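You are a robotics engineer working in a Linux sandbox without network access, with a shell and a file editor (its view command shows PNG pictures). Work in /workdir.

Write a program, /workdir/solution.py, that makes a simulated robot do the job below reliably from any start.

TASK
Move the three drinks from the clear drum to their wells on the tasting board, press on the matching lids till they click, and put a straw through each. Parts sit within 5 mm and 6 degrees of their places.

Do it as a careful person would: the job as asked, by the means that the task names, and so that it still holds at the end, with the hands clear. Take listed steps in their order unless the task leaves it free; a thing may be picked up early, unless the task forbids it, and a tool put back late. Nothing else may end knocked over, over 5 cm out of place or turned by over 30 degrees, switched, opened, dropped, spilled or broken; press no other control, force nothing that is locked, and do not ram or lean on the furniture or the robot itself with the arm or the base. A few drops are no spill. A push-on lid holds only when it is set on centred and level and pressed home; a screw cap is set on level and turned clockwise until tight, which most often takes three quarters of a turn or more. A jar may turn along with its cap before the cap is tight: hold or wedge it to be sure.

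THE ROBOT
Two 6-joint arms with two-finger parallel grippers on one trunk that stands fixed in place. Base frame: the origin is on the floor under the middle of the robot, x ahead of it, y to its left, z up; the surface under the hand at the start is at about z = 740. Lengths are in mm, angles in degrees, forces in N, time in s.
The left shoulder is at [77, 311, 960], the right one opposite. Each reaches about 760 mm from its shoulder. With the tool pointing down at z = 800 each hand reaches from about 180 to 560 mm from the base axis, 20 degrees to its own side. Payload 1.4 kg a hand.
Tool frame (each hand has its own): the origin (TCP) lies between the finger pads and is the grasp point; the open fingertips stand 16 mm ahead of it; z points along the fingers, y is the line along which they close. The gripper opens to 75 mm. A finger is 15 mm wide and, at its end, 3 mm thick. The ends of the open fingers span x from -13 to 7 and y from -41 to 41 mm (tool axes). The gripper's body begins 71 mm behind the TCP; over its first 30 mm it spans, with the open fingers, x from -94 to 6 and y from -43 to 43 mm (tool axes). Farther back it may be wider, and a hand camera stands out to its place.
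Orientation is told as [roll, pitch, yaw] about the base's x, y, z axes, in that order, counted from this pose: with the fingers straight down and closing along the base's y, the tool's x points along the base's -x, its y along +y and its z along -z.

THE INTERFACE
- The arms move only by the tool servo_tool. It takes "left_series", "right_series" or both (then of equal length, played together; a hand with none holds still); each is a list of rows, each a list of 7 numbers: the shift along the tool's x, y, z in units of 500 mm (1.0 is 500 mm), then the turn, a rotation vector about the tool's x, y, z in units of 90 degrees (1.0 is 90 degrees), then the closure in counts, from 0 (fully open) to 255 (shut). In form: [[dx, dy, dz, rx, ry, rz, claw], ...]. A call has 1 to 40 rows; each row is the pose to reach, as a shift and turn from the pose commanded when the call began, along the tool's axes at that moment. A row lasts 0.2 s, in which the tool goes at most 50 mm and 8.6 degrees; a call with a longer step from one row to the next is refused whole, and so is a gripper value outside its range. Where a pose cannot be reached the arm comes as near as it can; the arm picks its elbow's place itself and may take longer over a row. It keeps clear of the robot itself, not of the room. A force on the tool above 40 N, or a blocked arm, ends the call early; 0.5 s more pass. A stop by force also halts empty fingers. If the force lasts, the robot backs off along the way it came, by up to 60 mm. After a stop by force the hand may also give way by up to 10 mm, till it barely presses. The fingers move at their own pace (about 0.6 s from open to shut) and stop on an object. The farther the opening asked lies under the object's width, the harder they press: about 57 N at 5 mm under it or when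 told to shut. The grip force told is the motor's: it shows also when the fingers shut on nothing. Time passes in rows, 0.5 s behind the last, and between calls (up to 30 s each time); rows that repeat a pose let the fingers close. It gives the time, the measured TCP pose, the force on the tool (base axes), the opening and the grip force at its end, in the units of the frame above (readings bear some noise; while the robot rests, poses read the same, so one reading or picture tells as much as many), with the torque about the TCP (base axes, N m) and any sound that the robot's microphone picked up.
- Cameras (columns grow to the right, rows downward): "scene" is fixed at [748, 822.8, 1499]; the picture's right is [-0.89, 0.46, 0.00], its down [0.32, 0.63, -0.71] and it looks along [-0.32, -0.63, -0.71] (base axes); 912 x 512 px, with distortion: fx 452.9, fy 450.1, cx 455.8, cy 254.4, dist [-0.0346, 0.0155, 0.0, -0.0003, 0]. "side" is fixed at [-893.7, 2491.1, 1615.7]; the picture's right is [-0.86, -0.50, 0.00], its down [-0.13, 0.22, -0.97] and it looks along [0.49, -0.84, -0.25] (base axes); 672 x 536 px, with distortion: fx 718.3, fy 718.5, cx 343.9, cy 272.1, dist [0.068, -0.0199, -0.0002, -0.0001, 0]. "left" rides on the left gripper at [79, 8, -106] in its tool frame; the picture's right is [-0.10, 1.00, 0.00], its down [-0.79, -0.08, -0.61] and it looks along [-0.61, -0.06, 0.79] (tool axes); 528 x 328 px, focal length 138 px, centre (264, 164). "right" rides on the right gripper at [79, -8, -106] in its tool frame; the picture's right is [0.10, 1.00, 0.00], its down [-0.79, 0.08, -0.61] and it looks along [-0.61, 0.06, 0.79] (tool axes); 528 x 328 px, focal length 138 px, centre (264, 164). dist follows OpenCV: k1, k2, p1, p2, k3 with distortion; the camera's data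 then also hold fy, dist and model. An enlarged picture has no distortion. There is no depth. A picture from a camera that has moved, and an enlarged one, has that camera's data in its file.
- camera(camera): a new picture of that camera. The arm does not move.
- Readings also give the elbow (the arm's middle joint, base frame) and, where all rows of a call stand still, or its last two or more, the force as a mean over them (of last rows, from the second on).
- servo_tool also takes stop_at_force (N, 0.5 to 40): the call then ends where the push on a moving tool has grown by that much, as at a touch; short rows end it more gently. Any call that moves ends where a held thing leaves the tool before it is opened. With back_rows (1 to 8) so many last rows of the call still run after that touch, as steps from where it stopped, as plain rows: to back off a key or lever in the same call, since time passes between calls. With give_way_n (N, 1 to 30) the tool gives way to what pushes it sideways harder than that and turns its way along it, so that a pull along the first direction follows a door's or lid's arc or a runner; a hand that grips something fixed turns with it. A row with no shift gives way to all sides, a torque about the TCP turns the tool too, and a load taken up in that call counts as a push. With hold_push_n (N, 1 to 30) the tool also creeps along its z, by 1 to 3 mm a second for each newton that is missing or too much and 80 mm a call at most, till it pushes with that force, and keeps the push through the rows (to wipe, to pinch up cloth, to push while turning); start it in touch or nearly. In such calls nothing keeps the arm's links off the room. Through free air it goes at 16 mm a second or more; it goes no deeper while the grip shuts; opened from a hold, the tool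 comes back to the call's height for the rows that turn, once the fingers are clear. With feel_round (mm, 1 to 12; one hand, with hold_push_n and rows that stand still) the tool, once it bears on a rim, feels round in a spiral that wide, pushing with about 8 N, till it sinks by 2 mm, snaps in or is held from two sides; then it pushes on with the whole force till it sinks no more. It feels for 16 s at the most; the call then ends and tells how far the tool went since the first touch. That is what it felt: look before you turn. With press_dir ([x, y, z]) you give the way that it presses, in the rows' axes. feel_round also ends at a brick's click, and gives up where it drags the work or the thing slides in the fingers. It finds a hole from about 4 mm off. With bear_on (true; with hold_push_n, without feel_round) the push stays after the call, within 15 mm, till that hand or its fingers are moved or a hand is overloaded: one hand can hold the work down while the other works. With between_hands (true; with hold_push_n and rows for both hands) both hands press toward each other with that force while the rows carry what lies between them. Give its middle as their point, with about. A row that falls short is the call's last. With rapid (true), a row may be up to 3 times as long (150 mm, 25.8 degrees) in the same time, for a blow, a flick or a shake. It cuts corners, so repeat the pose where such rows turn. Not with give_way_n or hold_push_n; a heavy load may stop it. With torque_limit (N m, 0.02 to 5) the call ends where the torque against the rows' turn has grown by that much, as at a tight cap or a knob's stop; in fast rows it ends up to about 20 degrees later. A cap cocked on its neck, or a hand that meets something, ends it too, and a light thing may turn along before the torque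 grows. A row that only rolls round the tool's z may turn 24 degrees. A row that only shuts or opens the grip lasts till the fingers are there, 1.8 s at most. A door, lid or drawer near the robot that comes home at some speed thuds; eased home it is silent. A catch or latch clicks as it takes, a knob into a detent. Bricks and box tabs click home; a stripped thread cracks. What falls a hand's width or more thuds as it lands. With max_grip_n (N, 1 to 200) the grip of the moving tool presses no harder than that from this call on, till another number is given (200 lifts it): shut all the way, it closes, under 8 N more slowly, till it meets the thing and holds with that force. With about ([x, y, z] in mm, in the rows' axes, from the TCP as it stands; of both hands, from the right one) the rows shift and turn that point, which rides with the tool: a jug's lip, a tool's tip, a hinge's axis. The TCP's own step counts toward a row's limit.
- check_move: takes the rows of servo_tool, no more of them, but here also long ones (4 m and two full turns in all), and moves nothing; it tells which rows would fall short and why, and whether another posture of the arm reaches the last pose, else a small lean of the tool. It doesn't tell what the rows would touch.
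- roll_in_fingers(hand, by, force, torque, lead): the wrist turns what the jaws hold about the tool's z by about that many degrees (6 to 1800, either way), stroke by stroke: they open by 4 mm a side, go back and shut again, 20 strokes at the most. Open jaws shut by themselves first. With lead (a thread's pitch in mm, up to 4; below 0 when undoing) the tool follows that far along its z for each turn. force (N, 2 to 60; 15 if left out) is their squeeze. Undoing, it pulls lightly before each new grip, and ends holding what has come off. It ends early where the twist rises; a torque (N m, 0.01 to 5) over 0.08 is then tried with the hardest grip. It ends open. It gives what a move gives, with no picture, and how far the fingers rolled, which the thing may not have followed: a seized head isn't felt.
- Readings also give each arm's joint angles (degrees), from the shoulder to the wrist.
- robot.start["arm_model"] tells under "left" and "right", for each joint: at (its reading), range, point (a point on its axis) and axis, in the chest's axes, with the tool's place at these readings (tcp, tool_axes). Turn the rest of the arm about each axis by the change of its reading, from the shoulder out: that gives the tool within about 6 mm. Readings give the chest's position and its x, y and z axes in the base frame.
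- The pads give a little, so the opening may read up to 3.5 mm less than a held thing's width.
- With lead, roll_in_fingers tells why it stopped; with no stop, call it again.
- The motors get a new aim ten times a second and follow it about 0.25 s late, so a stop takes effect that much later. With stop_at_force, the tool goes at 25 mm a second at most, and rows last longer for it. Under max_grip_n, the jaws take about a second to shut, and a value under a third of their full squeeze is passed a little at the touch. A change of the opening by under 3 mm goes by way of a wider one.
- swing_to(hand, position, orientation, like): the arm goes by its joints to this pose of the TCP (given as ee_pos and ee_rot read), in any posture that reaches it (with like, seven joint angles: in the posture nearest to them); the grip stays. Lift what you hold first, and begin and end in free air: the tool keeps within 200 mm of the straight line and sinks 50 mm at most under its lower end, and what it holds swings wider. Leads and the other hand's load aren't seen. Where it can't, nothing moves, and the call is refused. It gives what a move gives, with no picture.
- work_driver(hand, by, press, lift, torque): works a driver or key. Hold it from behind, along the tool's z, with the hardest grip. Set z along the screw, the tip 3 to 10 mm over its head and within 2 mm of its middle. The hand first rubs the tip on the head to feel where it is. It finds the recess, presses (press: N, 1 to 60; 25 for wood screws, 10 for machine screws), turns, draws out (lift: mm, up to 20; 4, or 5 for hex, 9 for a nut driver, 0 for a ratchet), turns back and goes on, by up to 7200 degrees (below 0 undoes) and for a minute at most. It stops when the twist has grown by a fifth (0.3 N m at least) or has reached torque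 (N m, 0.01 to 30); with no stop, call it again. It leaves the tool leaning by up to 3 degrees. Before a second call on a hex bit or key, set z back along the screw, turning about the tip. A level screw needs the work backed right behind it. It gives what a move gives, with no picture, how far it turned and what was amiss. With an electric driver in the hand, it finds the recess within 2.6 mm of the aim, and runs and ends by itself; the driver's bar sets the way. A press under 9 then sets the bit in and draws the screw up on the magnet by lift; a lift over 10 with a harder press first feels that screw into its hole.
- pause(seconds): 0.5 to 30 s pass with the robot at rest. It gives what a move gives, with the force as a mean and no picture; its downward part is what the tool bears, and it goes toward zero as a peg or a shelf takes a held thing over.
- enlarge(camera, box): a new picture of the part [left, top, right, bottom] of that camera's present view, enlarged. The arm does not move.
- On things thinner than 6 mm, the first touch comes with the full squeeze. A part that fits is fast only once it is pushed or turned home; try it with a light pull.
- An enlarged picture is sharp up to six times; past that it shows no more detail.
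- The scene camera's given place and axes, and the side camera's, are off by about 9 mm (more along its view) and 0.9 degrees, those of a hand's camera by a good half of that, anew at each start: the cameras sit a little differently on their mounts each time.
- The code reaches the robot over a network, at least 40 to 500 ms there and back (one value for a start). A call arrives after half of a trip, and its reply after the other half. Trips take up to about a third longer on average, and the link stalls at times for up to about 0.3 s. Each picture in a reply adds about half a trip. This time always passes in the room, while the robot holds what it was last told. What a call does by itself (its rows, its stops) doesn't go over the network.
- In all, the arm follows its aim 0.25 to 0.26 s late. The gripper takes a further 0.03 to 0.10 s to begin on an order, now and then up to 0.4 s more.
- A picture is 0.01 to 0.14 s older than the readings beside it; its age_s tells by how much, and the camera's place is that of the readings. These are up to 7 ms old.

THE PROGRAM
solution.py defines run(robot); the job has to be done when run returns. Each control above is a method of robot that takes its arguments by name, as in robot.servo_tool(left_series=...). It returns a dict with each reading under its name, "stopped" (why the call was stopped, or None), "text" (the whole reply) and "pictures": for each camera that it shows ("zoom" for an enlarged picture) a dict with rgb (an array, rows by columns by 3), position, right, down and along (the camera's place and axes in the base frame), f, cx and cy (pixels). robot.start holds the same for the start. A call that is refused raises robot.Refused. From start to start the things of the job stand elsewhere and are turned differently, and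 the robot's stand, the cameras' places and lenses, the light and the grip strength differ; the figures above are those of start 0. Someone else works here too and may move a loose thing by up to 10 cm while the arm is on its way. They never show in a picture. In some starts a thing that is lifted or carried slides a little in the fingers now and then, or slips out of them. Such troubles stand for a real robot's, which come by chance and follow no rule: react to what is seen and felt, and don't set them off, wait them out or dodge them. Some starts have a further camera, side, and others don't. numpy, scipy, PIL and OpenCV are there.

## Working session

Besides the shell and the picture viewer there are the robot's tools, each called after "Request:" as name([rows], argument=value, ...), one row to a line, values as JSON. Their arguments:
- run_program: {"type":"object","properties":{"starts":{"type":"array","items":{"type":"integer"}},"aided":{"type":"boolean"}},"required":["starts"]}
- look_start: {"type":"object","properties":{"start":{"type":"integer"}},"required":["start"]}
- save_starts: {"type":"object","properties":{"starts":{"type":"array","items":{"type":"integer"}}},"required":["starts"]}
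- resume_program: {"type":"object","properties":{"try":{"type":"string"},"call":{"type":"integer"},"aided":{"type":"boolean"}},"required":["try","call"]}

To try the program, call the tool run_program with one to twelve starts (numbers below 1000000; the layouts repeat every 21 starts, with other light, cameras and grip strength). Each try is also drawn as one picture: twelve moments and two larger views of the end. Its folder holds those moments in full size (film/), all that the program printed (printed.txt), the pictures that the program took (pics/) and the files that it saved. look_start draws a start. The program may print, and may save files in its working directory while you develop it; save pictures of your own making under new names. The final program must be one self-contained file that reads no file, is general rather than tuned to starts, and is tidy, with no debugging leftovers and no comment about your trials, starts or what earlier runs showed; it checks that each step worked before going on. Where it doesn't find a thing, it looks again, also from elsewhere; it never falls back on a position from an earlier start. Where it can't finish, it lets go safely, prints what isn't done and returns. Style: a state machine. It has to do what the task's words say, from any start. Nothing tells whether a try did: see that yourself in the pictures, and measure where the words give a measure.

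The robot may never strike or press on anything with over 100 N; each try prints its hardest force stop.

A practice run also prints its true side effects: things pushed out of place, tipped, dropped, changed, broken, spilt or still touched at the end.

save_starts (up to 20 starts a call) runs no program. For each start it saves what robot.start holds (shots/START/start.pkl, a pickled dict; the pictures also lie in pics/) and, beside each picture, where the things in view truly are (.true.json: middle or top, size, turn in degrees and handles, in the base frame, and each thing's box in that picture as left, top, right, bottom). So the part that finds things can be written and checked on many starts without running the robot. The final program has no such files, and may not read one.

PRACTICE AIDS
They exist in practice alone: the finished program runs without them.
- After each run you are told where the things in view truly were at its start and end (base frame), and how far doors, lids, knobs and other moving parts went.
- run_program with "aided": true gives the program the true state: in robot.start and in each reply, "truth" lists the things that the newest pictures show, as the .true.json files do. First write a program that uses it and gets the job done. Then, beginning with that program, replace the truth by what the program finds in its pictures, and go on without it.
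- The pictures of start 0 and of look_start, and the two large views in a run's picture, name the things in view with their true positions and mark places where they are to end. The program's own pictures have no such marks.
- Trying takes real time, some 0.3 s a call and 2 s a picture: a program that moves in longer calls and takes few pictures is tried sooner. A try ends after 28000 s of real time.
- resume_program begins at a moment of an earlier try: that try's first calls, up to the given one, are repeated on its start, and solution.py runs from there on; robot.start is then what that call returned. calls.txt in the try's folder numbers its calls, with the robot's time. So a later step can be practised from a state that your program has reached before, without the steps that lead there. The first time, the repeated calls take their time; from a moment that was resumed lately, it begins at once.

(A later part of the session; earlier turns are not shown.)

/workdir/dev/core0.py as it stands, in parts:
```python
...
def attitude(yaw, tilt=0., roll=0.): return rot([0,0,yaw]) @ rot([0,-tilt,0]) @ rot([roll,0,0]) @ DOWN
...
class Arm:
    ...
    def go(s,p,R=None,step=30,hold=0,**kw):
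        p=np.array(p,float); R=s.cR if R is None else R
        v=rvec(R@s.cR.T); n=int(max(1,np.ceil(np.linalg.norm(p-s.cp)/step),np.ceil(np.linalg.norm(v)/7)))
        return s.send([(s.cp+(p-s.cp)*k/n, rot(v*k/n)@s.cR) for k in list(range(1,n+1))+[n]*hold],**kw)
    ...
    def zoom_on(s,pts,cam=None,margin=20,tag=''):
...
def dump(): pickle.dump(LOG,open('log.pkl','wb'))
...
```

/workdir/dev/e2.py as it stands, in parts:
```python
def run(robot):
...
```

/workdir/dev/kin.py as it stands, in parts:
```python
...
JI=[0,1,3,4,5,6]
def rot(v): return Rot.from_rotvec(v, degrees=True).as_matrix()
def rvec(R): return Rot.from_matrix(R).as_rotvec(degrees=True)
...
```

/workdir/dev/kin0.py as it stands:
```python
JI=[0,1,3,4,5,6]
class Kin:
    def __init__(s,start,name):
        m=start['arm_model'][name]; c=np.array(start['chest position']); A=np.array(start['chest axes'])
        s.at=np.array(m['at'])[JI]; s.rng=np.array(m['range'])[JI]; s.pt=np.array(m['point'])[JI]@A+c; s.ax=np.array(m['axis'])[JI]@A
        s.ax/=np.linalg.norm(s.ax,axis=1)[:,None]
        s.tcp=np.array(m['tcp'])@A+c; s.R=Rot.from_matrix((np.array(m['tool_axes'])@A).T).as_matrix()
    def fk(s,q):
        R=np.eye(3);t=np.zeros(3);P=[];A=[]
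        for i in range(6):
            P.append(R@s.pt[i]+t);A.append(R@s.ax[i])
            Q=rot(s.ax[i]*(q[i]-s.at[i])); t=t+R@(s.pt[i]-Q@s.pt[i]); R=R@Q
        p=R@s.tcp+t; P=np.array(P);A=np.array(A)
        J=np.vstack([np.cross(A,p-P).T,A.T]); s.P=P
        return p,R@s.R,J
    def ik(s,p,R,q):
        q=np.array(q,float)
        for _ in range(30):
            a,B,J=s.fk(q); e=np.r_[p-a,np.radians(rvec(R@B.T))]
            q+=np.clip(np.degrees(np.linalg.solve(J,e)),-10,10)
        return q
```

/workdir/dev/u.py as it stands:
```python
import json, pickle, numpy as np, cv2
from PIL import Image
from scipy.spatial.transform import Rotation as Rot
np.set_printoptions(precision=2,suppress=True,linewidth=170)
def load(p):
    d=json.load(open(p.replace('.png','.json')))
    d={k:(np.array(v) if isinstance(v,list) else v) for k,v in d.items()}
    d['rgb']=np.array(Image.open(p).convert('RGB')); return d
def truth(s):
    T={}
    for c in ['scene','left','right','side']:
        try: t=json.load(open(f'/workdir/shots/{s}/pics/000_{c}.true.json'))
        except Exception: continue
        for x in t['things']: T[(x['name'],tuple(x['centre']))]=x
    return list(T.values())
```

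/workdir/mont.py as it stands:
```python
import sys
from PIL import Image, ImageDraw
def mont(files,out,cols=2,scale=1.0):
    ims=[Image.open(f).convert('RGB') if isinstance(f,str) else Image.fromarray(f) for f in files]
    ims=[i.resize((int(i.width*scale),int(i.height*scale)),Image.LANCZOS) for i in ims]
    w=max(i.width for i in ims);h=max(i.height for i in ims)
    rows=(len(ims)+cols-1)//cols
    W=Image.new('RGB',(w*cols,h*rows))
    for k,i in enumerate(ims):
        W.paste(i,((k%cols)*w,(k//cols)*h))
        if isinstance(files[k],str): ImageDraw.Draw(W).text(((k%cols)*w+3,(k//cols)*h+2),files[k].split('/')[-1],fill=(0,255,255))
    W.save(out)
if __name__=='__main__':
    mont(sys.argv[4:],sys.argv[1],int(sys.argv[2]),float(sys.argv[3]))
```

Request:
run_program(starts=[11,9], aided=true)

```text
start 11: the program ran to its end; ended at 155 s after 140 calls; force stops 0; side effects: none; picture: runs/005_start11/film.png
truly, at the start (base frame, mm): tasting board middle [437.0, 60.0, 755.0], turned 172.0 degrees; cola taster cup middle [411.0, 368.0, 797.0], turned -47.0 degrees; black steel straw middle [480.0, -85.0, 816.0], turned -90.0 degrees; orange taster cup middle [517.0, 580.0, 783.0], turned -158.0 degrees; black steel straw middle [480.0, -130.0, 816.0], turned -90.0 degrees; lime taster cup middle [371.0, 232.0, 783.0], turned -60.0 degrees; black steel straw middle [480.0, -175.0, 816.0], turned -90.0 degrees; red taster lid middle [361.0, -241.0, 750.0], turned -15.0 degrees; orange taster lid middle [525.0, -268.0, 750.0], turned -127.0 degrees; green taster lid middle [595.0, -115.0, 750.0], turned -26.0 degrees
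truly, at the end (base frame, mm): tasting board middle [437.0, 60.0, 755.0], turned 172.0 degrees; cola taster cup middle [411.0, 368.0, 797.0], turned -47.0 degrees; black steel straw middle [480.0, -85.0, 816.0], turned -90.0 degrees; orange taster cup middle [517.0, 580.0, 783.0], turned -158.0 degrees; black steel straw middle [480.0, -130.0, 816.0], turned -90.0 degrees; lime taster cup middle [371.0, 232.0, 783.0], turned -60.0 degrees; black steel straw middle [480.0, -175.0, 816.0], turned -90.0 degrees; red taster lid middle [361.0, -241.0, 750.0], turned -15.0 degrees; orange taster lid middle [525.0, -268.0, 750.0], turned -127.0 degrees; green taster lid middle [595.0, -115.0, 750.0], turned -26.0 degrees
-2.6]
right [ 52.2  39.8  62.1  68.4 101.9  50.5] [ 0.4  1.5 -1.8  1.9  1.   1. ] [-3.7 -6.7 -2.3]
right [ 42.5  38.8  64.1  54.6 108.2  36.9] [-0.3  0.6  0.2 -2.   0.9 -0.8] [-5.5 -4.7 -1.6]
right [ 52.7  27.8  76.5  50.5 114.5  41.5] [ 0.1 -1.2 -0.1 -0.4  1.2  1.1] [4.8 6.2 2. ]
right [ 42.6  33.7  68.6  49.2  82.1 -14.1] [-0.6  1.6 -1.1  1.2 -1.2 -1. ] [-7.7 -5.9 -3.1]
right [ 38.5  39.5  63.5  60.8  82.6 -23.9] [-0.3  1.9 -2.   1.6 -0.2 -0.9] [-7.4 -5.2 -2.6]
right [ 44.6  37.9  64.9  64.8  59.  -66.8] [ 0.3  0.2 -1.1  1.2 -1.1 -1.2] [-4.4 -3.7 -3. ]
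right [ 50.8  47.3  51.   76.4  88.8 -13.1] [ 0.3  2.  -1.9  1.5  0.9  0.8] [-6.3 -8.4 -3. ]
right [ 45.5  33.   75.4  54.2  78.1 -33.3] [-0.5 -1.9  0.3 -0.8 -1.1 -0.7] [5.9 6.8 1.3]
right [40.9 38.4 66.1 66.4 97.2 38.3] [-0.3  1.6 -1.1  1.2  1.2  1. ] [-7.2 -6.3 -2.5]
right [ 49.   33.6  63.8  75.5  85.2 -33.7] [ 0.2 -2.5 -0.3  0.6 -1.2 -1. ] [ 0.6  0.7 -3.1]
right [ 51.   41.1  58.6  73.   80.8 -50.9] [ 0.3  1.1 -0.9 -0.9 -1.2 -1. ] [-6.  -7.5 -2.4]
right [ 42.7  28.6  81.9  61.2  70.8 -66. ] [ 0.1 -1.6  0.5 -1.  -1.3 -0.9] [5.7 4.8 0.6]
right [43.9 38.3 55.8 82.2 98.9 67.4] [ 0.3  1.8 -1.6  1.6  1.3  1.1] [-6.5 -7.  -3.4]
right [52.  47.3 49.7 71.  98.6 35. ] [ 0.5  1.9 -1.6 -0.9  0.4 -0.9] [-5.9 -8.6 -2.2]
right [ 48.2  42.7  55.   62.4 107.4  39.7] [-0.4 -2.6  0.7 -1.   0.9  0.6] [7.  8.7 1.9]
right [ 32.3  38.3  60.5  58.6  66.8 -43.5] [-0.3  1.6 -1.1  1.3 -1.2 -1. ] [-8.8 -4.  -2.5]
right [40.2 41.2 58.3 60.5 93.   8.2] [ 0.4  1.4 -0.8  1.   1.   1. ] [-7.  -7.3 -3.3]
right [49.8 54.  37.7 72.6 95.8 19.9] [ 0.1  1.6 -0.9  1.1  1.2  1. ] [-7.4 -9.3 -3.6]
right [ 40.   26.   77.7  51.1  76.6 -26.3] [-0.5 -1.8  0.9 -1.3 -1.3 -1.2] [6.3 5.8 2.2]
right [47.5 45.3 49.3 76.6 92.1 13.1] [ 0.2  1.8 -1.7  1.5  0.9  0.8] [-6.2 -7.8 -3.7]
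right 4 [  0.6 -11.7  28.9 -12.8   1.5  -7.5] [3.7 3.9 1.3]
right 0 [  0.6 -17.1  37.2 -16.8  -0.8  -8.9] [7.8 9.4 0.1]
right -1 [  0.  -18.5  39.7 -18.   -0.9  -9.1] [ 7.5  9.3 -0.1]
right -2 [  0.3 -19.6  41.8 -18.9  -0.6  -8.9] [7.5 9.  0.5]
right -3 [  0.1 -20.5  43.7 -19.9  -0.9  -8.8] [7.3 8.1 0.2]
right -4 [  0.3 -21.4  45.8 -20.8  -1.   -8.7] [8.  8.6 0.4]
right -3 [  0.9 -20.7  45.1 -20.1   0.1  -7.8] [ 1.6  1.5 -1. ]
right -2 [  1.1 -19.4  43.8 -18.8   0.9  -7.3] [-3.3 -4.4 -1.8]
right -1 [  1.1 -16.9  41.3 -17.4   1.5  -7.4] [-5.7 -6.9 -2.1]
right 0 [  0.9 -15.6  39.3 -16.5   1.6  -7.1] [-7.3 -9.  -1.5]
right 1 [  0.8 -14.6  37.  -15.4   1.6  -7.4] [-7.4 -9.  -1.8]

start 9: the program ran to its end; ended at 218 s after 140 calls; force stops 0; side effects: none; picture: runs/005_start9/film.png
truly, at the start (base frame, mm): tasting board middle [442.0, 128.0, 755.0], turned 152.0 degrees; cola taster cup middle [413.0, 301.0, 797.0], turned -9.0 degrees; black steel straw middle [480.0, -135.0, 816.0], turned -90.0 degrees; orange taster cup middle [571.0, 298.0, 783.0], turned 77.0 degrees; black steel straw middle [480.0, -180.0, 816.0], turned -90.0 degrees; lime taster cup middle [312.0, 314.0, 783.0], turned -24.0 degrees; black steel straw middle [480.0, -225.0, 816.0], turned -90.0 degrees; red taster lid middle [408.0, -342.0, 750.0], turned -122.0 degrees; orange taster lid middle [568.0, -228.0, 750.0], turned 48.0 degrees; green taster lid middle [537.0, -45.0, 750.0], turned -50.0 degrees
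truly, at the end (base frame, mm): tasting board middle [442.0, 128.0, 755.0], turned 152.0 degrees; cola taster cup middle [413.0, 301.0, 797.0], turned -9.0 degrees; black steel straw middle [480.0, -135.0, 816.0], turned -90.0 degrees; orange taster cup middle [571.0, 298.0, 783.0], turned 77.0 degrees; black steel straw middle [480.0, -180.0, 816.0], turned -90.0 degrees; lime taster cup middle [312.0, 314.0, 783.0], turned -24.0 degrees; black steel straw middle [480.0, -225.0, 816.0], turned -90.0 degrees; red taster lid middle [408.0, -342.0, 750.0], turned -122.0 degrees; orange taster lid middle [568.0, -228.0, 750.0], turned 48.0 degrees; green taster lid middle [537.0, -45.0, 750.0], turned -50.0 degrees
.2] [-7.9 -8.2 -3.6]
right [ 50.5  49.   48.3  65.2  78.1 -33.1] [ 0.1 -0.3  1.   1.  -1.  -1.1] [3.3 3.5 1.8]
right [ 48.4  42.5  59.5  69.6  70.9 -65.7] [-0.4 -2.2  1.1  1.1 -0.8 -1.1] [6.4 8.1 0.7]
right [ 45.6  40.1  55.7  59.1  76.7 -26. ] [-0.4 -2.4  0.  -1.3  0.8  0.9] [ 1.2  1.5 -1.7]
right [ 52.1  42.   59.9  67.2  78.6 -46. ] [ 0.2 -0.2  1.4  0.6  1.  -0.9] [2.5 3.2 2.1]
right [ 51.   32.7  75.6  44.3  82.1 -14.8] [-0.4 -2.2  1.2 -1.4  0.9  1. ] [5.9 7.5 1.7]
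right [ 44.6  39.   62.6  56.   68.6 -41.5] [-0.2  1.3 -1.1  1.2 -0.8 -0.9] [-7.6 -6.5 -3.2]
right [ 44.6  45.   56.8  60.6  65.7 -52.3] [-0.2  1.3 -0.5  0.8 -0.8 -0.8] [-8.1 -6.8 -3. ]
right [55.2 49.  48.3 62.8 87.9 -5.9] [-0.   1.6 -1.4  1.4  0.7  0.8] [-6.2 -9.7 -3.2]
right [49.5 47.5 43.5 59.8 98.7 15.1] [-0.2 -0.1 -0.6 -1.3  1.1  1.2] [-4.2 -4.9 -2.7]
right [ 41.2  56.4  36.1  60.   70.3 -33.1] [-0.2  1.5 -0.9  1.4 -0.9 -0.9] [-8.3 -6.  -2.4]
right [55.8 53.5 36.  66.6 97.8 17.1] [ 0.   1.1 -0.2  0.8  0.9  1.1] [-5.5 -9.2 -2.5]
right [ 48.   51.4  38.   61.2 108.4  29.3] [-0.2 -1.1 -0.6 -1.1  0.8  1. ] [-0.   0.2 -1.2]
right [46.9 43.3 53.2 53.1 92.7  4.5] [-0.4 -2.8  2.1 -2.  -0.9 -1. ] [6.6 8.5 2.1]
right [53.  49.5 51.4 46.8 89.7 -0.5] [ 0.2  1.2 -0.4 -1.1 -0.6 -1. ] [-3.2 -3.8  0.1]
right [ 45.1  37.1  71.9  42.1  75.6 -24.3] [-0.2 -1.5 -0.1 -0.2 -1.  -1.1] [6.5 6.1 1.1]
right [ 49.5  24.6  83.3  39.3  80.5 -14.3] [ 0.3 -1.5  0.8 -1.1  0.9  1. ] [5.4 4.8 1.8]
right [ 49.   39.3  61.7  53.3 103.1  25.3] [-0.1  1.2 -0.7  0.8  0.9  1. ] [-6.2 -7.9 -2.9]
right [ 52.8  43.   56.5  60.8  75.8 -34.4] [ 0.3  1.6 -1.5  1.3 -0.8 -1. ] [-6.3 -8.7 -3.5]
right [ 46.   36.8  72.6  42.7  70.8 -31.9] [ 0.2 -1.7  0.6 -1.3 -0.9  1. ] [6.7 6.1 0.1]
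right [53.1 45.6 49.6 64.3 95.8 15. ] [ 0.2  1.5 -1.3  1.4  0.7  1.1] [-5.5 -8.7 -3.3]
right 4 [ -2.2  32.4 -62.4  42.2  -7.8 -11.1] [4.  6.6 1.3]
right 0 [ -2.3  33.8 -63.5  43.   -9.4 -12.4] [4.  7.3 1.7]
right -1 [ -2.3  33.4 -63.1  42.7  -9.1 -12.2] [4.1 7.3 2.1]
right -2 [ -2.3  34.2 -64.   43.2  -9.1 -12.3] [4.1 7.1 1.8]
right -3 [ -2.2  34.6 -64.   43.1  -8.9 -12. ] [4.3 6.7 1.6]
right -4 [ -2.2  35.  -64.2  43.3  -9.  -12. ] [4.3 6.7 1.9]
right -3 [ -1.6  36.  -65.3  44.3  -8.1 -11. ] [2.5 2.9 1.1]
right -2 [ -1.6  36.9 -65.7  45.2  -7.4 -10.5] [-2.9 -5.5 -2.7]
right -1 [ -1.8  37.4 -66.4  45.9  -7.4 -10.4] [-3.7 -6.5 -2.5]
right 0 [ -1.9  36.7 -65.5  45.3  -7.5 -10.8] [-3.6 -7.1 -2.5]
right 1 [ -2.   36.1 -65.   44.9  -7.6 -10.6] [-3.9 -7.1 -2.6]
```

```bash
cd /workdir/dev; cat > ef.py <<'EOF'
from kin import *
from scipy.optimize import least_squares
from scipy.ndimage import map_coordinates, gaussian_filter1d
def axes(p): return Rot.from_matrix(np.array([p['right'],p['down'],p['along']]).T).as_matrix()
def proj(p,C,A,X):
    Y=(X-C)@A; return Y[...,:2]/Y[...,2:]*p['f']+[p['cx'],p['cy']]
def samp(img,uv): return map_coordinates(img,[uv[...,1]-.5,uv[...,0]-.5],order=1,mode='nearest')
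def board_model(b):
    c=np.array(b['centre'],float);Q=rot([0,0,b['yaw']]); a=np.linspace(0,2*np.pi,72,endpoint=False); d=np.c_[np.cos(a),np.sin(a),0*a]
    X=[];N=[];K=[]
    for k in range(3):
        X.append(c+Q@[85*(k-1),8,15]+32*d);N.append(d);K+=[k]*72
    return np.vstack(X),np.vstack(N),np.array(K)
def feats(rgb):
    f=cv2.GaussianBlur(rgb.astype(np.float32),(0,0),.7)+8; r,g,b=f.transpose(2,0,1); s=r+g+b
    return [(r-2*g+b)/s,(r*.5+g*.5-b)/s*2,(g-r)/s*1.5],f.max(2)
def fit_board(p,b,C,A,Rs=(25,12,6,4,3)):
    X,N,K=board_model(b);F,V=feats(p['rgb']); H,W=V.shape
    # coarse shift
    uv=proj(p,C,A,X-N*3.5);uo=proj(p,C,A,X+N*3.5);best=None
    S=np.mgrid[-60:61:2,-60:61:2].reshape(2,-1).T
    sc=sum(np.clip(samp(F[k],uv[K==k][None]+S[:,None])-samp(F[k],uo[K==k][None]+S[:,None]),-.1,.2).sum(1) for k in range(3))
    s=S[sc.argmax()]; A=A@rot(np.degrees([s[1]/p['f'],-s[0]/p['f'],0]))
    for Rg in Rs[1:]:
        uv=proj(p,C,A,X);T=np.cross([0,0,1],N);t=proj(p,C,A,X+T*.1)-uv;n=np.c_[t[:,1],-t[:,0]];n/=np.linalg.norm(n,axis=1)[:,None]
        n*=np.sign(((proj(p,C,A,X+N*.1)-uv)*n).sum(1))[:,None]
        o=np.arange(-Rg,Rg+.01,.25);P=uv[:,None]+n[:,None]*o[None,:,None]
        pr=np.vstack([samp(F[k],P[K==k]) for k in range(3)]);g=-gaussian_filter1d(pr,3,axis=1,order=1)*4
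        j=g.argmax(1);E=P[np.arange(len(P)),j]
        ok=(g.max(1)>.02)&(samp(V,E+n*3)>80)&(samp(V,E-n*3)>60)&(E>3).all(1)&(E<[W-3,H-3]).all(1)
        f=lambda x:((proj(p,C+x[:3],rot(x[3:])@A,X[ok])-E[ok])*n[ok]).sum(1)
        r=least_squares(f,np.zeros(6),loss='cauchy',f_scale=Rg/8);C=C+r.x[:3];A=rot(r.x[3:])@A
    inl=np.abs(r.fun)<1
    return C,A,[int(((K[ok]==k)&inl).sum()) for k in range(3)],np.sqrt(np.mean(r.fun[inl]**2))
EOF
cat > a2.py <<'EOF'
from ef import *
out=[]
for run in('005_start11','005_start9'):
    L=pickle.load(open(f'../runs/{run}/log.pkl','rb'));st=pickle.load(open(f'../runs/{run}/start.pkl','rb'))
    b=[t for t in st['truth'] if 'board' in t['name']][0]
    for e in L:
        if e['k']!='pic' or e['tag']!='board': continue
        p=e['pic'];C0=p['position'];A0=axes(p)
        C,A,n,rms=fit_board(p,b,C0,A0)
        tcp=C+A@A0.T@(e['p']-C0)
        good=sorted(n)[1]>25 and rms<.45
        if good: out.append(dict(run=run,arm=e['arm'],q=e['q'][JI],p=e['p'],R=e['R'],cp=e['cp'],cR=e['cR'],C0=C0,A0=A0,C=C,A=A,n=n))
        if run.endswith('11') and e['arm']=='left': print(e['q'][JI].round(0),(tcp-e['p']).round(1),rvec(A@A0.T).round(1),n,round(rms,2))
    print((A0.T@e['R']).round(4),e['R'].T@(C0-e['p']))
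pickle.dump(out,open('cal.pkl','wb'));print(len(out))
EOF
python3 a2.py
```

```text
[24. 27. 82. 68. 95. 59.] [ 1.7 13.8 -6.5] [-2.9  2.1 -1. ] [51, 56, 72] 0.37
[29. 45. 50. 78. 95. 39.] [ 4.8 10.4 -3.3] [-0.8  1.8 -0.7] [50, 72, 19] 0.33
[ 42.  47.  47.  80.  88. -38.] [ 5.9  9.  -5.1] [-2.2  0.9 -0.8] [53, 72, 65] 0.39
[ 41.  38.  63.  67. 120.  70.] [ 0.3  3.  -5.3] [ 2.2  1.5 -1.4] [52, 72, 7] 0.28
[ 26.  25.  88.  44.  64. -47.] [ 2.1  1.1 -3.7] [-1.2 -0.1 -1.1] [57, 72, 57] 0.31
[ 41.  34.  66.  63. 101.  37.] [ 4.3 -4.1 -8.2] [ 3.9  0.9 -1.2] [51, 55, 43] 0.31
[ 24.  20.  92.  46.  74. -32.] [ 3.6  2.8 -6.4] [-1.   0.5 -1.4] [56, 71, 66] 0.36
[ 30.  22.  84.  55.  69. -49.] [ 3.7  4.  -4.1] [-1.2  0.  -0.8] [55, 72, 57] 0.33
[25. 41. 60. 76. 91. 38.] [ 4.9 13.7 -7.4] [-4.1  2.  -1.4] [50, 57, 72] 0.34
[ 33.  14.  94.  65. 100.  50.] [5.7 7.  2. ] [ 0.1  3.6 -1.3] [44, 72, 72] 0.39
[ 47.  22.  87.  49. 104.  31.] [ 5.  -1.1 -6.1] [ 3.1  1.2 -1.2] [50, 53, 55] 0.29
[ 47.  19.  93.  46. 113.  42.] [ 4.5  1.4 -5.8] [ 3.   1.6 -1.2] [50, 54, 56] 0.3
[40. 16. 92. 54. 88. -9.] [ 4.8  5.8 -3.1] [-0.7  1.2 -1.4] [52, 62, 72] 0.37
[ 44.   6. 104.  50. 112.  46.] [ 3.9  6.1 -1.1] [ 1.2  2.2 -1.1] [66, 63, 72] 0.43
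[ 33.  30.  73.  55.  72. -39.] [ 1.3  2.5 -4.3] [-1.1 -0.5 -0.8] [61, 52, 27] 0.4
[ 36.  20.  95.  58.  87. -17.] [ 4.4  5.4 -4.7] [-1.1  1.5 -1.3] [33, 64, 69] 0.39
[ 40.  26.  80.  52.  84. -17.] [ 5.3  6.4 -4.8] [-0.6  0.3 -1. ] [51, 72, 30] 0.38
[36. 26. 82. 48. 98. 17.] [ 3.2  4.7 -4.4] [ 0.2  1.4 -1.6] [49, 72, 9] 0.29
[32. 30. 77. 69. 95. 64.] [ 1.7 -4.3 -1.9] [ 3.4  1.6 -1.3] [49, 61, 72] 0.41
[ 46.  28.  82.  53. 103.  38.] [ 4.8  1.2 -6.2] [ 2.7  1.7 -1. ] [52, 55, 72] 0.3
[42. 25. 85. 58. 96. 23.] [ 4.1 -0.7 -2.5] [ 2.4  1.9 -1.5] [46, 57, 72] 0.33
[ 28.  27.  76.  64.  87. -17.] [ 4.7  8.  -6.6] [-2.   1.1 -1.4] [59, 72, 63] 0.36
[41. 42. 61. 80. 93.  3.] [10.7  1.  -1. ] [ 0.4  3.6 -1.4] [34, 53, 72] 0.39
[37. 41. 63. 77. 91.  1.] [ 8.2 11.4 -5.1] [-3.1  3.  -1.6] [41, 63, 72] 0.43
[37. 41. 64. 77. 90.  0.] [ 7.2 10.6 -5.5] [-2.9  2.8 -1.7] [43, 64, 72] 0.45
[35. 40. 64. 76. 89. -1.] [ 7.3 10.6 -5.9] [-3.   2.8 -1.8] [41, 64, 72] 0.43
[35. 39. 65. 75. 88. -2.] [ 7.2 10.6 -6.3] [-3.1  2.7 -1.8] [42, 72, 72] 0.44
[34. 38. 66. 74. 87. -3.] [ 6.5 10.1 -6.6] [-2.8  2.4 -1.7] [45, 69, 72] 0.46
[34. 38. 66. 74. 87. -3.] [ 8.1 11.5 -6.5] [-2.9  2.4 -1.5] [44, 69, 72] 0.44
[34. 38. 66. 74. 87. -3.] [ 9.3 11.8 -6.3] [-3.5  2.5 -1.6] [41, 72, 70] 0.44
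[36. 38. 66. 75. 88. -2.] [10.  11.7 -5.4] [-3.5  2.9 -1.7] [37, 72, 71] 0.43
[37. 38. 64. 76. 89. -1.] [ 9.9  9.4 -3. ] [-2.4  2.8 -1.6] [44, 60, 72] 0.4
[38. 39. 64. 77. 90.  0.] [10.4  9.1 -2.8] [-2.3  2.8 -1.5] [41, 60, 72] 0.39
[[ 0.82  0.56 -0.06]
 [-0.52  0.72 -0.47]
 [-0.22  0.41  0.88]] [-11.51 277.34   2.1 ]
[[ 0.75  0.66 -0.03]
 [-0.42  0.45 -0.78]
 [-0.5   0.6   0.62]] [-43.59 233.39 -27.36]
131
```

```bash
cd /workdir/dev; cat > a3.py <<'EOF'
from ef import *
import sys; sys.path.append('..')
from mont import mont
ims=[]
for run in('005_start11','005_start9'):
    L=pickle.load(open(f'../runs/{run}/log.pkl','rb'))
    ims+=[e['pic']['rgb'] for e in L if e['k']=='pic' and e['tag']=='fingers']
    for e in L:
        if e['k']=='pic' and e['tag']=='fingers':
            p=e['pic']; print(e['arm'],np.array2string((axes(p).T@e['R']).ravel(),precision=4),e['R'].T@(p['position']-e['p']),p['f'],p['cx'],p['cy'])
    B=[e['pic']['rgb'] for e in L if e['k']=='pic' and e['tag']=='board']
    ims.append(B[1])
mont(ims,'../pics/a.png',3,1.15)
EOF
python3 a3.py
```

```text
left [-0.0984  0.9951  0.0014 -0.7876 -0.077  -0.6113 -0.6083 -0.0612  0.7914] [  79.13    8.17 -106.74] 487.3 260.5 120.0
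right [ 0.0963  0.9954  0.0008 -0.7876  0.0767 -0.6114 -0.6086  0.0582  0.7913] [  78.87   -7.85 -106.66] 487.3 260.5 120.0
left [-0.0975  0.9952 -0.0007 -0.7875 -0.0776 -0.6114 -0.6086 -0.0591  0.7913] [  78.88    8.   -106.49] 487.3 260.5 120.0
right [ 0.097   0.9953 -0.0003 -0.7874  0.0765 -0.6116 -0.6087  0.0596  0.7912] [  79.17   -7.35 -106.68] 487.3 260.5 120.0
```

View /workdir/pics/a.png

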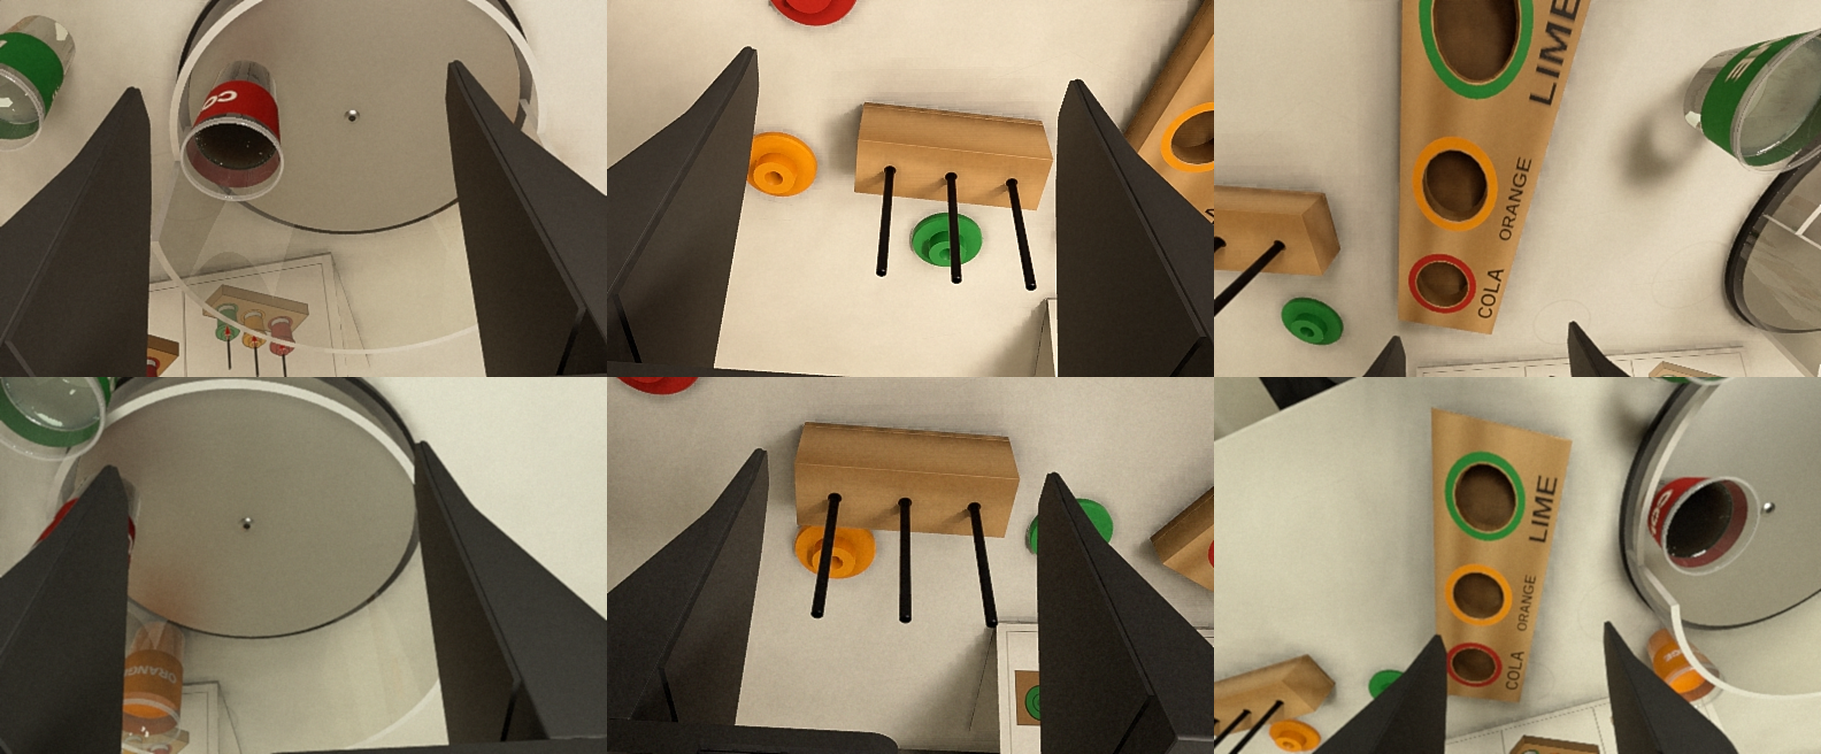

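```bash
cd /workdir; cat > dev/e3.py <<'EOF'
def run(robot):
    A={n:Arm(robot,n) for n in('left','right')};L=A['left'];R=A['right']
    pickle.dump({k:v for k,v in robot.start.items()},open('start.pkl','wb'))
    R.go([250,-330,1000],attitude(0))
    L.go([280,330,1000],attitude(0))
    box=lambda c,s:[np.array(c)+np.array(s)*[a,b,d] for a in(-1,1) for b in(-1,1) for d in(-1,1)]
    for cam in('side','scene'):
        L.zoom_on(box([297,285,783],[30,30,43]),cam,5,'cup')
        L.zoom_on(box([370,-13,750],[33,33,10]),cam,5,'lid')
        L.zoom_on(box([440,450,800],[120,120,70]),cam,5,'drum')
        L.zoom_on(box([480,-130,810],[30,70,70]),cam,5,'straws')
    for yaw in(30,-60):
        L.go([330,250,950],attitude(yaw),hold=2)
        L.zoom_on(box(L.p+[0,0,130],[100,100,150]),'side',5,'hand')
        L.zoom_on(box(L.p+[0,0,50],[60,60,60]),'side',5,'hand')
    L.claw=255
    L.go([330,250,950],attitude(-60),hold=5)
    L.zoom_on(box(L.p+[0,0,50],[60,60,60]),'side',5,'hand')
    L.claw=0
    L.go([297,285,880],attitude(0),hold=2)
    L.zoom_on(box([297,285,783],[30,30,43]),None,5,'cup')
    R.go([350,-13,950],attitude(0),hold=2)
    R.go([350,-13,820],attitude(0),hold=2)
    R.zoom_on(box([370,-13,750],[33,33,10]),None,5,'lid')
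    dump()
EOF
cat dev/core0.py dev/kin0.py dev/e3.py > solution.py
```

```text
(no output)
```

Request:
run_program(starts=[20], aided=true)

```text
start 20: the program ran to its end; ended at 22 s after 23 calls; force stops 0; side effects: none; picture: runs/006_start20/film.png
truly, at the start (base frame, mm): tasting board middle [476.0, 152.0, 755.0], turned 178.0 degrees; cola taster cup middle [297.0, 285.0, 783.0], turned -14.0 degrees; black steel straw middle [480.0, -85.0, 816.0], turned -90.0 degrees; orange taster cup middle [521.0, 569.0, 784.0], turned 140.0 degrees; black steel straw middle [480.0, -130.0, 816.0], turned -90.0 degrees; lime taster cup middle [380.0, 466.0, 797.0], turned 101.0 degrees; black steel straw middle [480.0, -175.0, 816.0], turned -90.0 degrees; red taster lid middle [398.0, -215.0, 750.0], turned -114.0 degrees; orange taster lid middle [542.0, -87.0, 750.0], turned 170.0 degrees; green taster lid middle [370.0, -13.0, 750.0], turned 17.0 degrees
truly, at the end (base frame, mm): tasting board middle [476.0, 152.0, 755.0], turned 178.0 degrees; cola taster cup middle [297.0, 285.0, 783.0], turned -14.0 degrees; black steel straw middle [480.0, -85.0, 816.0], turned -90.0 degrees; orange taster cup middle [521.0, 569.0, 784.0], turned 140.0 degrees; black steel straw middle [480.0, -130.0, 816.0], turned -90.0 degrees; lime taster cup middle [380.0, 466.0, 797.0], turned 101.0 degrees; black steel straw middle [480.0, -175.0, 816.0], turned -90.0 degrees; red taster lid middle [398.0, -215.0, 750.0], turned -114.0 degrees; orange taster lid middle [542.0, -87.0, 750.0], turned 170.0 degrees; green taster lid middle [370.0, -13.0, 750.0], turned 17.0 degrees; tasting leaflet middle [739.0, 72.0, 873.0], turned -88.0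 degrees
```

```bash
cd /workdir/dev; cat > a4.py <<'EOF'
from ef import *
import sys; sys.path.append('..')
from mont import mont
L=[e for e in pickle.load(open(f'../runs/006_start20/log.pkl','rb')) if e['k']=='pic']
mont([L[i]['pic']['rgb'] for i in (0,1,2,3,13,14)],'../pics/a.png',3,.9)
mont([L[i]['pic']['rgb'] for i in (8,9,10,11,12)],'../pics/b.png',3,.9)
EOF
python3 a4.py
```

```text
(no output)
```

View /workdir/pics/a.png

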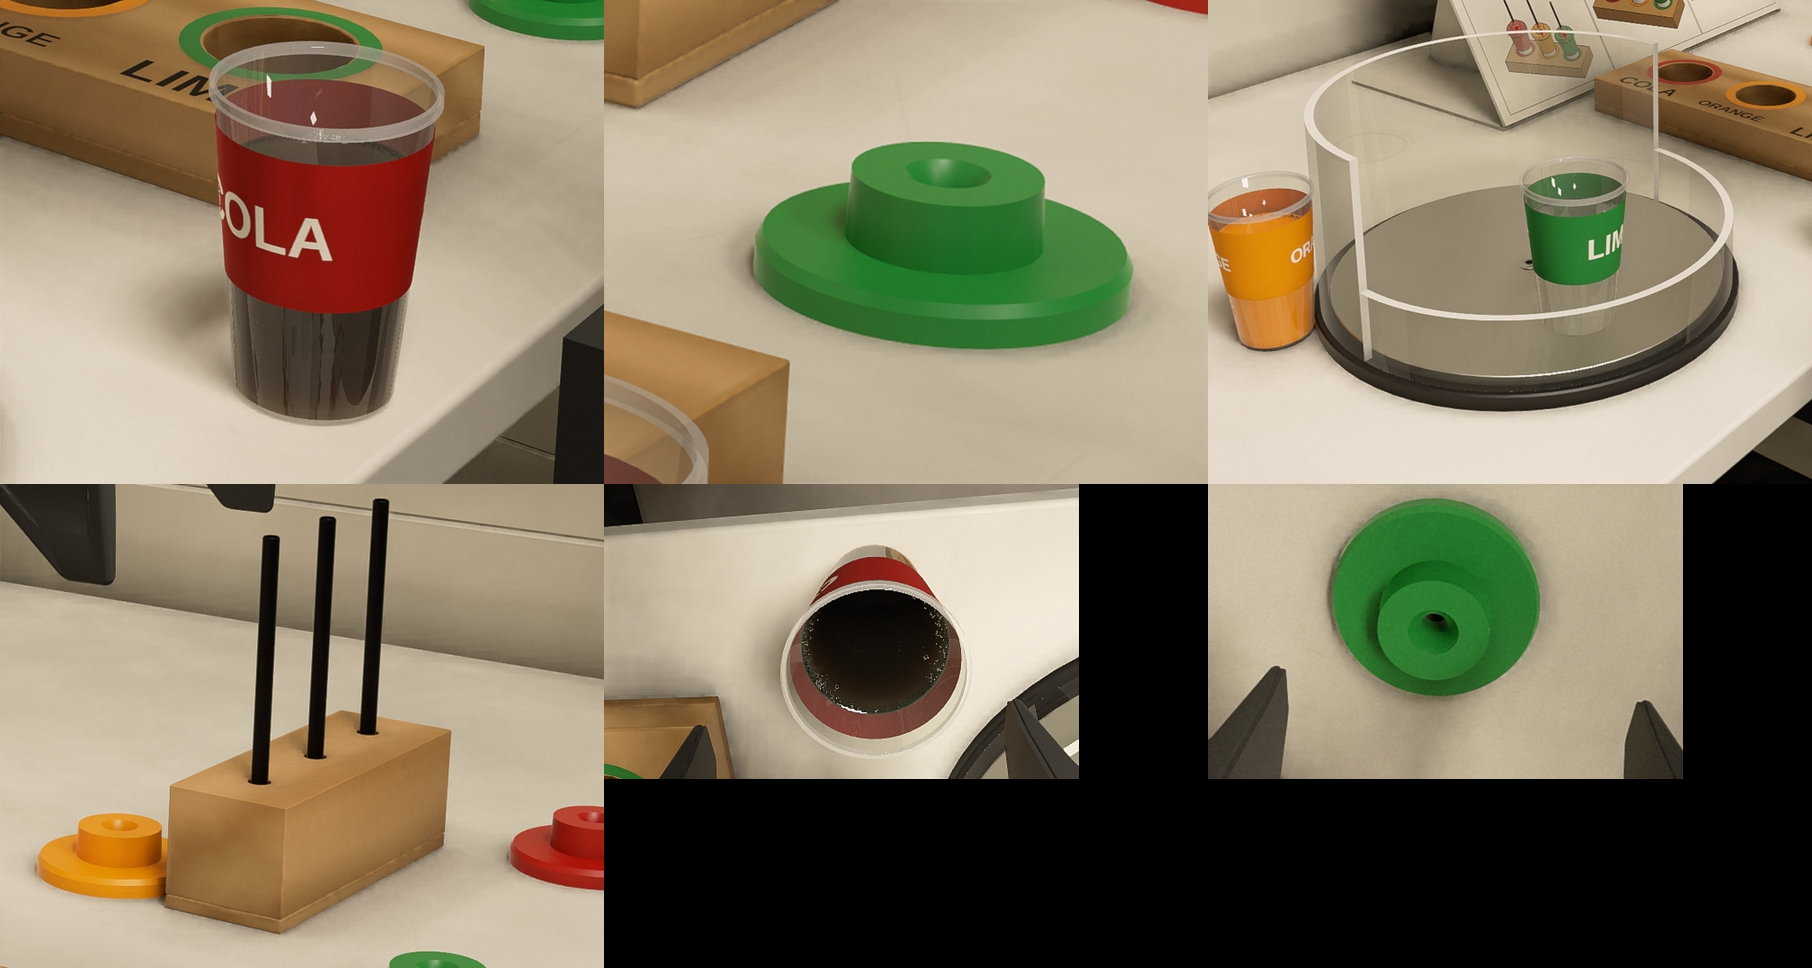

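View /workdir/pics/b.png

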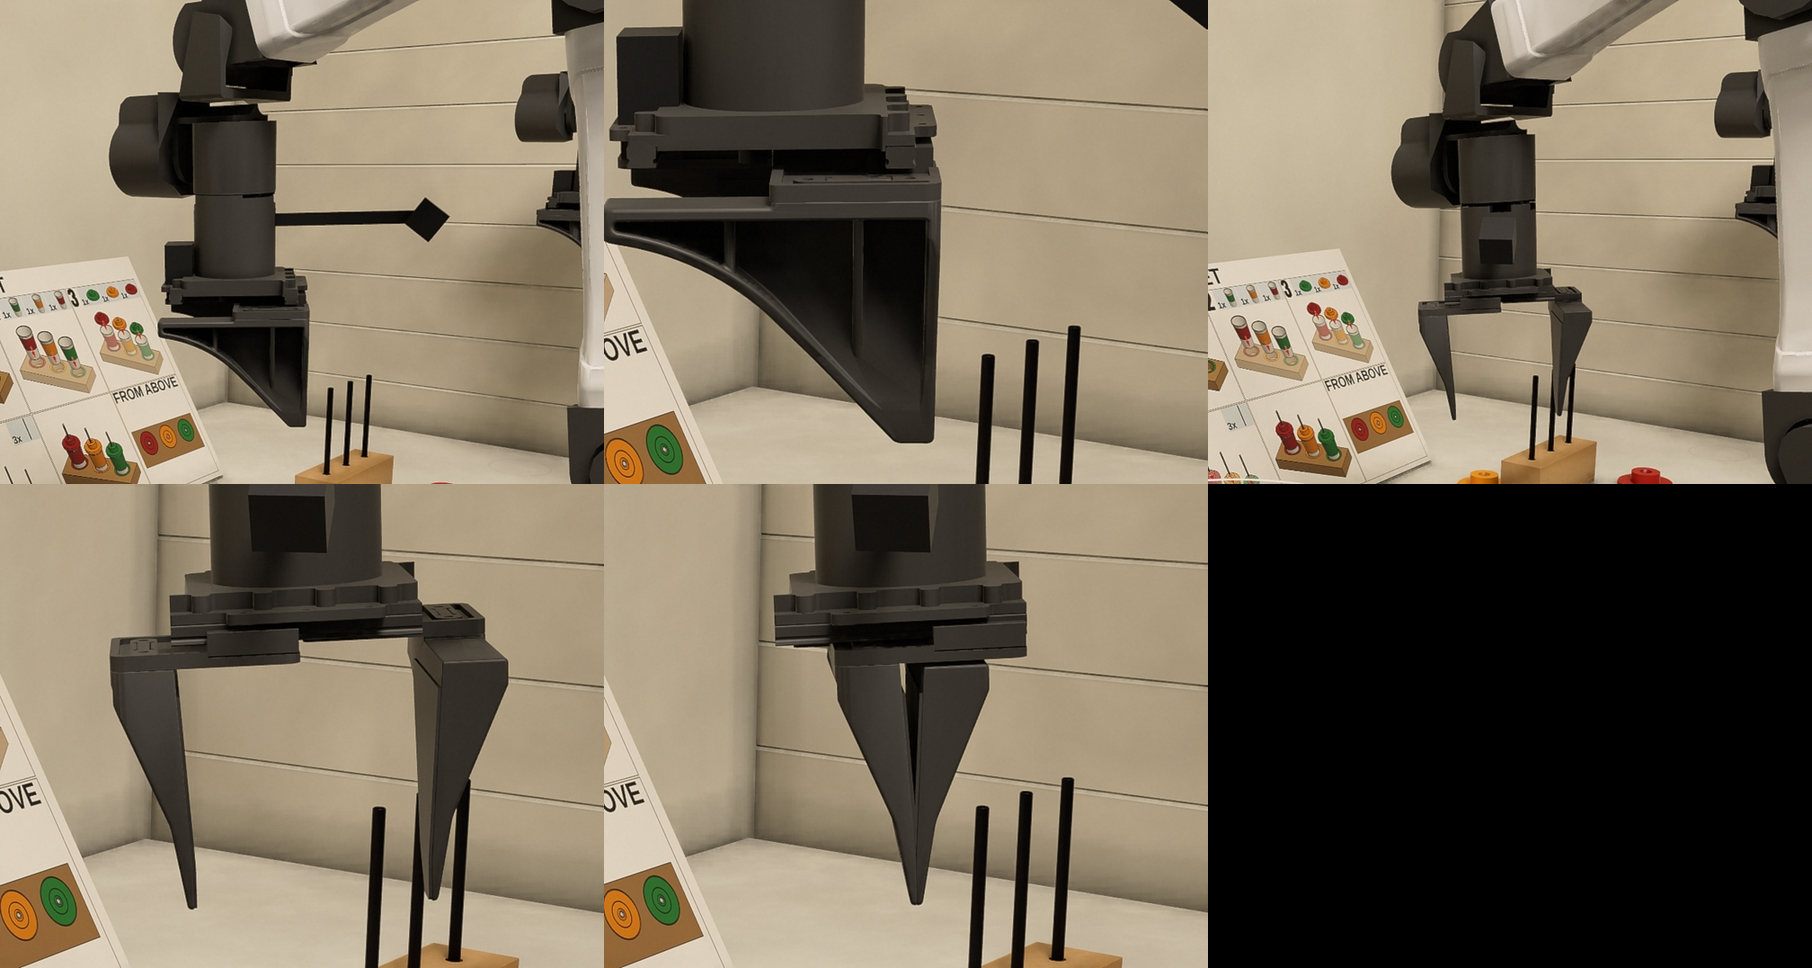

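```bash
cd /workdir/dev; cat > a5.py <<'EOF'
from ef import *
L=[e for e in pickle.load(open(f'../runs/006_start20/log.pkl','rb')) if e['k']=='pic']
a=np.linspace(0,2*np.pi,2000);D=np.c_[np.cos(a),np.sin(a),0*a]
def fit(p,c,groups,x0,fixed):
    C=p['position'];A=axes(p)
    def f(x):
        out=[];A2=A@rot([x[0],x[1],0])
        for i,g in enumerate(groups):
            uv=proj(p,C,A2,np.array(c)+D*x[2+2*i]+[0,0,x[3+2*i]])
            for kind,v in g.items():
                out.append(dict(l=uv[:,0].min(),r=uv[:,0].max(),t=uv[:,1].min(),b=uv[:,1].max())[kind]-v/.9)
        return np.r_[out,[10*g(x[2:]) for g in fixed]]
    r=least_squares(f,np.r_[0,0,x0]);print(r.x,np.abs(r.fun).max())
    return A@rot([r.x[0],r.x[1],0])
fit(L[0]['pic'],[297,285,740],[dict(l=209,r=445,t=40),dict(l=214.5,r=437,t=80,b=165),dict(l=226,r=413,b=313),dict(l=234,r=396,b=425)],[30,86,28,75,25,35,22,0],[lambda x:x[7]])
fit(L[1]['pic'],[370,-13,740],[dict(l=851-604,r=1046-604,t=141.5,b=206),dict(l=906-604,r=992-604,t=158,b=188),dict(l=754-604,r=1133-604,b=349),dict(l=756-604,r=1134-604,b=320),dict(l=847-604,r=1043-604,b=274),dict(l=765-604,r=1125-604,b=305)],[16,20,7,20,32,0,32,6,16,8,31,8],[lambda x:x[5]])
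p=L[2]['pic']
for c in ([440,450,740],[430,460,740]):
  fit(p,c,[dict(l=1315-1208,r=1740-1208,b=411),dict(l=1304-1208,t=29),dict(r=1735-1208,b=321)],[130,0,120,150,120,60],[lambda x:x[1],lambda x:x[2]-x[4]])
# hub by triangulation
def ray(p,u,v): d=axes(p)@[(u-p['cx'])/p['f'],(v-p['cy'])/p['f'],1];return d/np.linalg.norm(d)
def onz(p,u,v,z): d=ray(p,u,v);return p['position']+d*(z-p['position'][2])/d[2]
print(onz(p,(1530-1208)/.9,265/.9,755),onz(p,(1574-1208)/.9,177/.9,840))
q=load('../runs/003_start20/pics/003_zoom.png');print(onz(q,425,816-514,756),onz(q,369,645-514,840),onz(q,212,830-514,750),onz(q,640,850-514,750),[onz(q,362,822-514,z) for z in(880,890,900)],[onz(q,552,556-514,z) for z in(880,890,900)],onz(q,337,912-514,800),onz(q,525,643-514,800))
q=load('../runs/003_start20/pics/001_zoom.png')
print([onz(q,u,v,790) for u,v in[(541,84),(641,144),(452,443),(343,372),(496,256)]],onz(q,456,470,740),onz(q,487,166,886))
# hand profile
for i,pts in((8,[(304,427),(283,427),(160,330),(309,312),(165,243),(195,200),(275,200),(428,198),(450,217),(428,241),(405,220),(110,150),(120,97),(150,197),(178,50),(290,100)]),(9,[(933,442),(893,442),(850,385),(780,312),(725,270),(660,247),(606,230),(940,200)]),(11,[(187,908),(197,908),(172,833),(190,833),(112,705),(180,705),(111,645),(429,898),(438,898),(450,820),(508,680),(440,680)]),(12,[(911,904),(923,904),(900,835),(935,825),(840,695),(989,690),(775,620),(1027,620)])):
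    e=L[i];p=e['pic'];n=e['R'][:,1 if i<10 else 0];ox=[0,604,0,0,604][i-8];oy=484*(i>10)
    o=[]
    for u,v in pts:
        d=ray(p,(u-ox)/.9,(v-oy)/.9);X=p['position']+d*((e['p']+(e['R'][:,1]*45 if i==9 else 0)-p['position'])@n)/(d@n);o.append((e['R'].T@(X-e['p']))[[0 if i<10 else 1,2]].round(1).tolist())
    print(i,o)
EOF
python3 a5.py
```

```text
[ 0.01 -0.33 30.14 86.45 28.45 75.85 24.33 33.36 21.32  0.  ] 1.2927986225721497
[-0.11 -0.29 16.74 20.24  7.42 20.31 32.72 -0.   32.58  5.27 16.89  7.73 31.01  7.4 ] 0.8163800977594065
[ -0.23  -0.43 127.9   -0.   124.42 125.67 124.42  49.67] 0.17224855739857503
[ -0.83  -0.43 125.94  -0.   122.4  121.68 122.4   49.13] 0.08791105614420758
[439.31 442.91 755.  ] [376.16 468.12 840.  ]
[433.22 432.86 756.  ] [368.65 457.32 840.  ] [328.9  359.29 750.  ] [551.71 483.29 750.  ] [array([438.62, 300.56, 880.  ]), array([441.44, 291.88, 890.  ]), array([444.27, 283.19, 900.  ])] [array([437.79, 535.71, 880.  ]), array([440.62, 523.9 , 890.  ]), array([443.46, 512.1 , 900.  ])] [434.51 304.54 800.  ] [433.39 550.78 800.  ]
[array([448.88, -65.58, 790.  ]), array([497.36, -65.55, 790.  ]), array([ 499.91, -205.35,  790.  ]), array([ 449.54, -205.82,  790.  ]), array([ 473.66, -136.11,  790.  ])] [ 498.2  -204.36  740.  ] [ 472.84 -135.2   886.  ]
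8 [[10.6, 23.4], [-4.8, 24.1], [-98.0, -45.7], [10.0, -62.1], [-95.1, -109.2], [-74.0, -139.7], [-17.5, -140.3], [86.6, -142.7], [102.2, -130.1], [88.9, -113.7], [72.3, -127.7], [-135.5, -173.9], [-128.3, -209.7], [-106.4, -141.5], [-87.8, -240.2], [-10.0, -207.1]]
9 [[12.0, 11.5], [-0.4, 12.1], [-14.4, -5.6], [-36.9, -27.9], [-54.3, -40.5], [-74.7, -47.1], [-91.7, -51.9], [10.4, -64.3]]
11 [[35.9, 18.6], [32.6, 18.5], [41.0, -7.2], [35.0, -7.2], [60.8, -50.5], [38.3, -50.4], [61.0, -70.4], [-44.1, 14.7], [-47.0, 14.6], [-50.2, -11.7], [-67.2, -57.9], [-45.7, -58.0]]
12 [[-4.0, 16.9], [-8.0, 16.8], [-0.1, -6.7], [-11.5, -10.1], [20.0, -53.6], [-28.2, -54.9], [41.3, -78.4], [-39.7, -77.5]]
```

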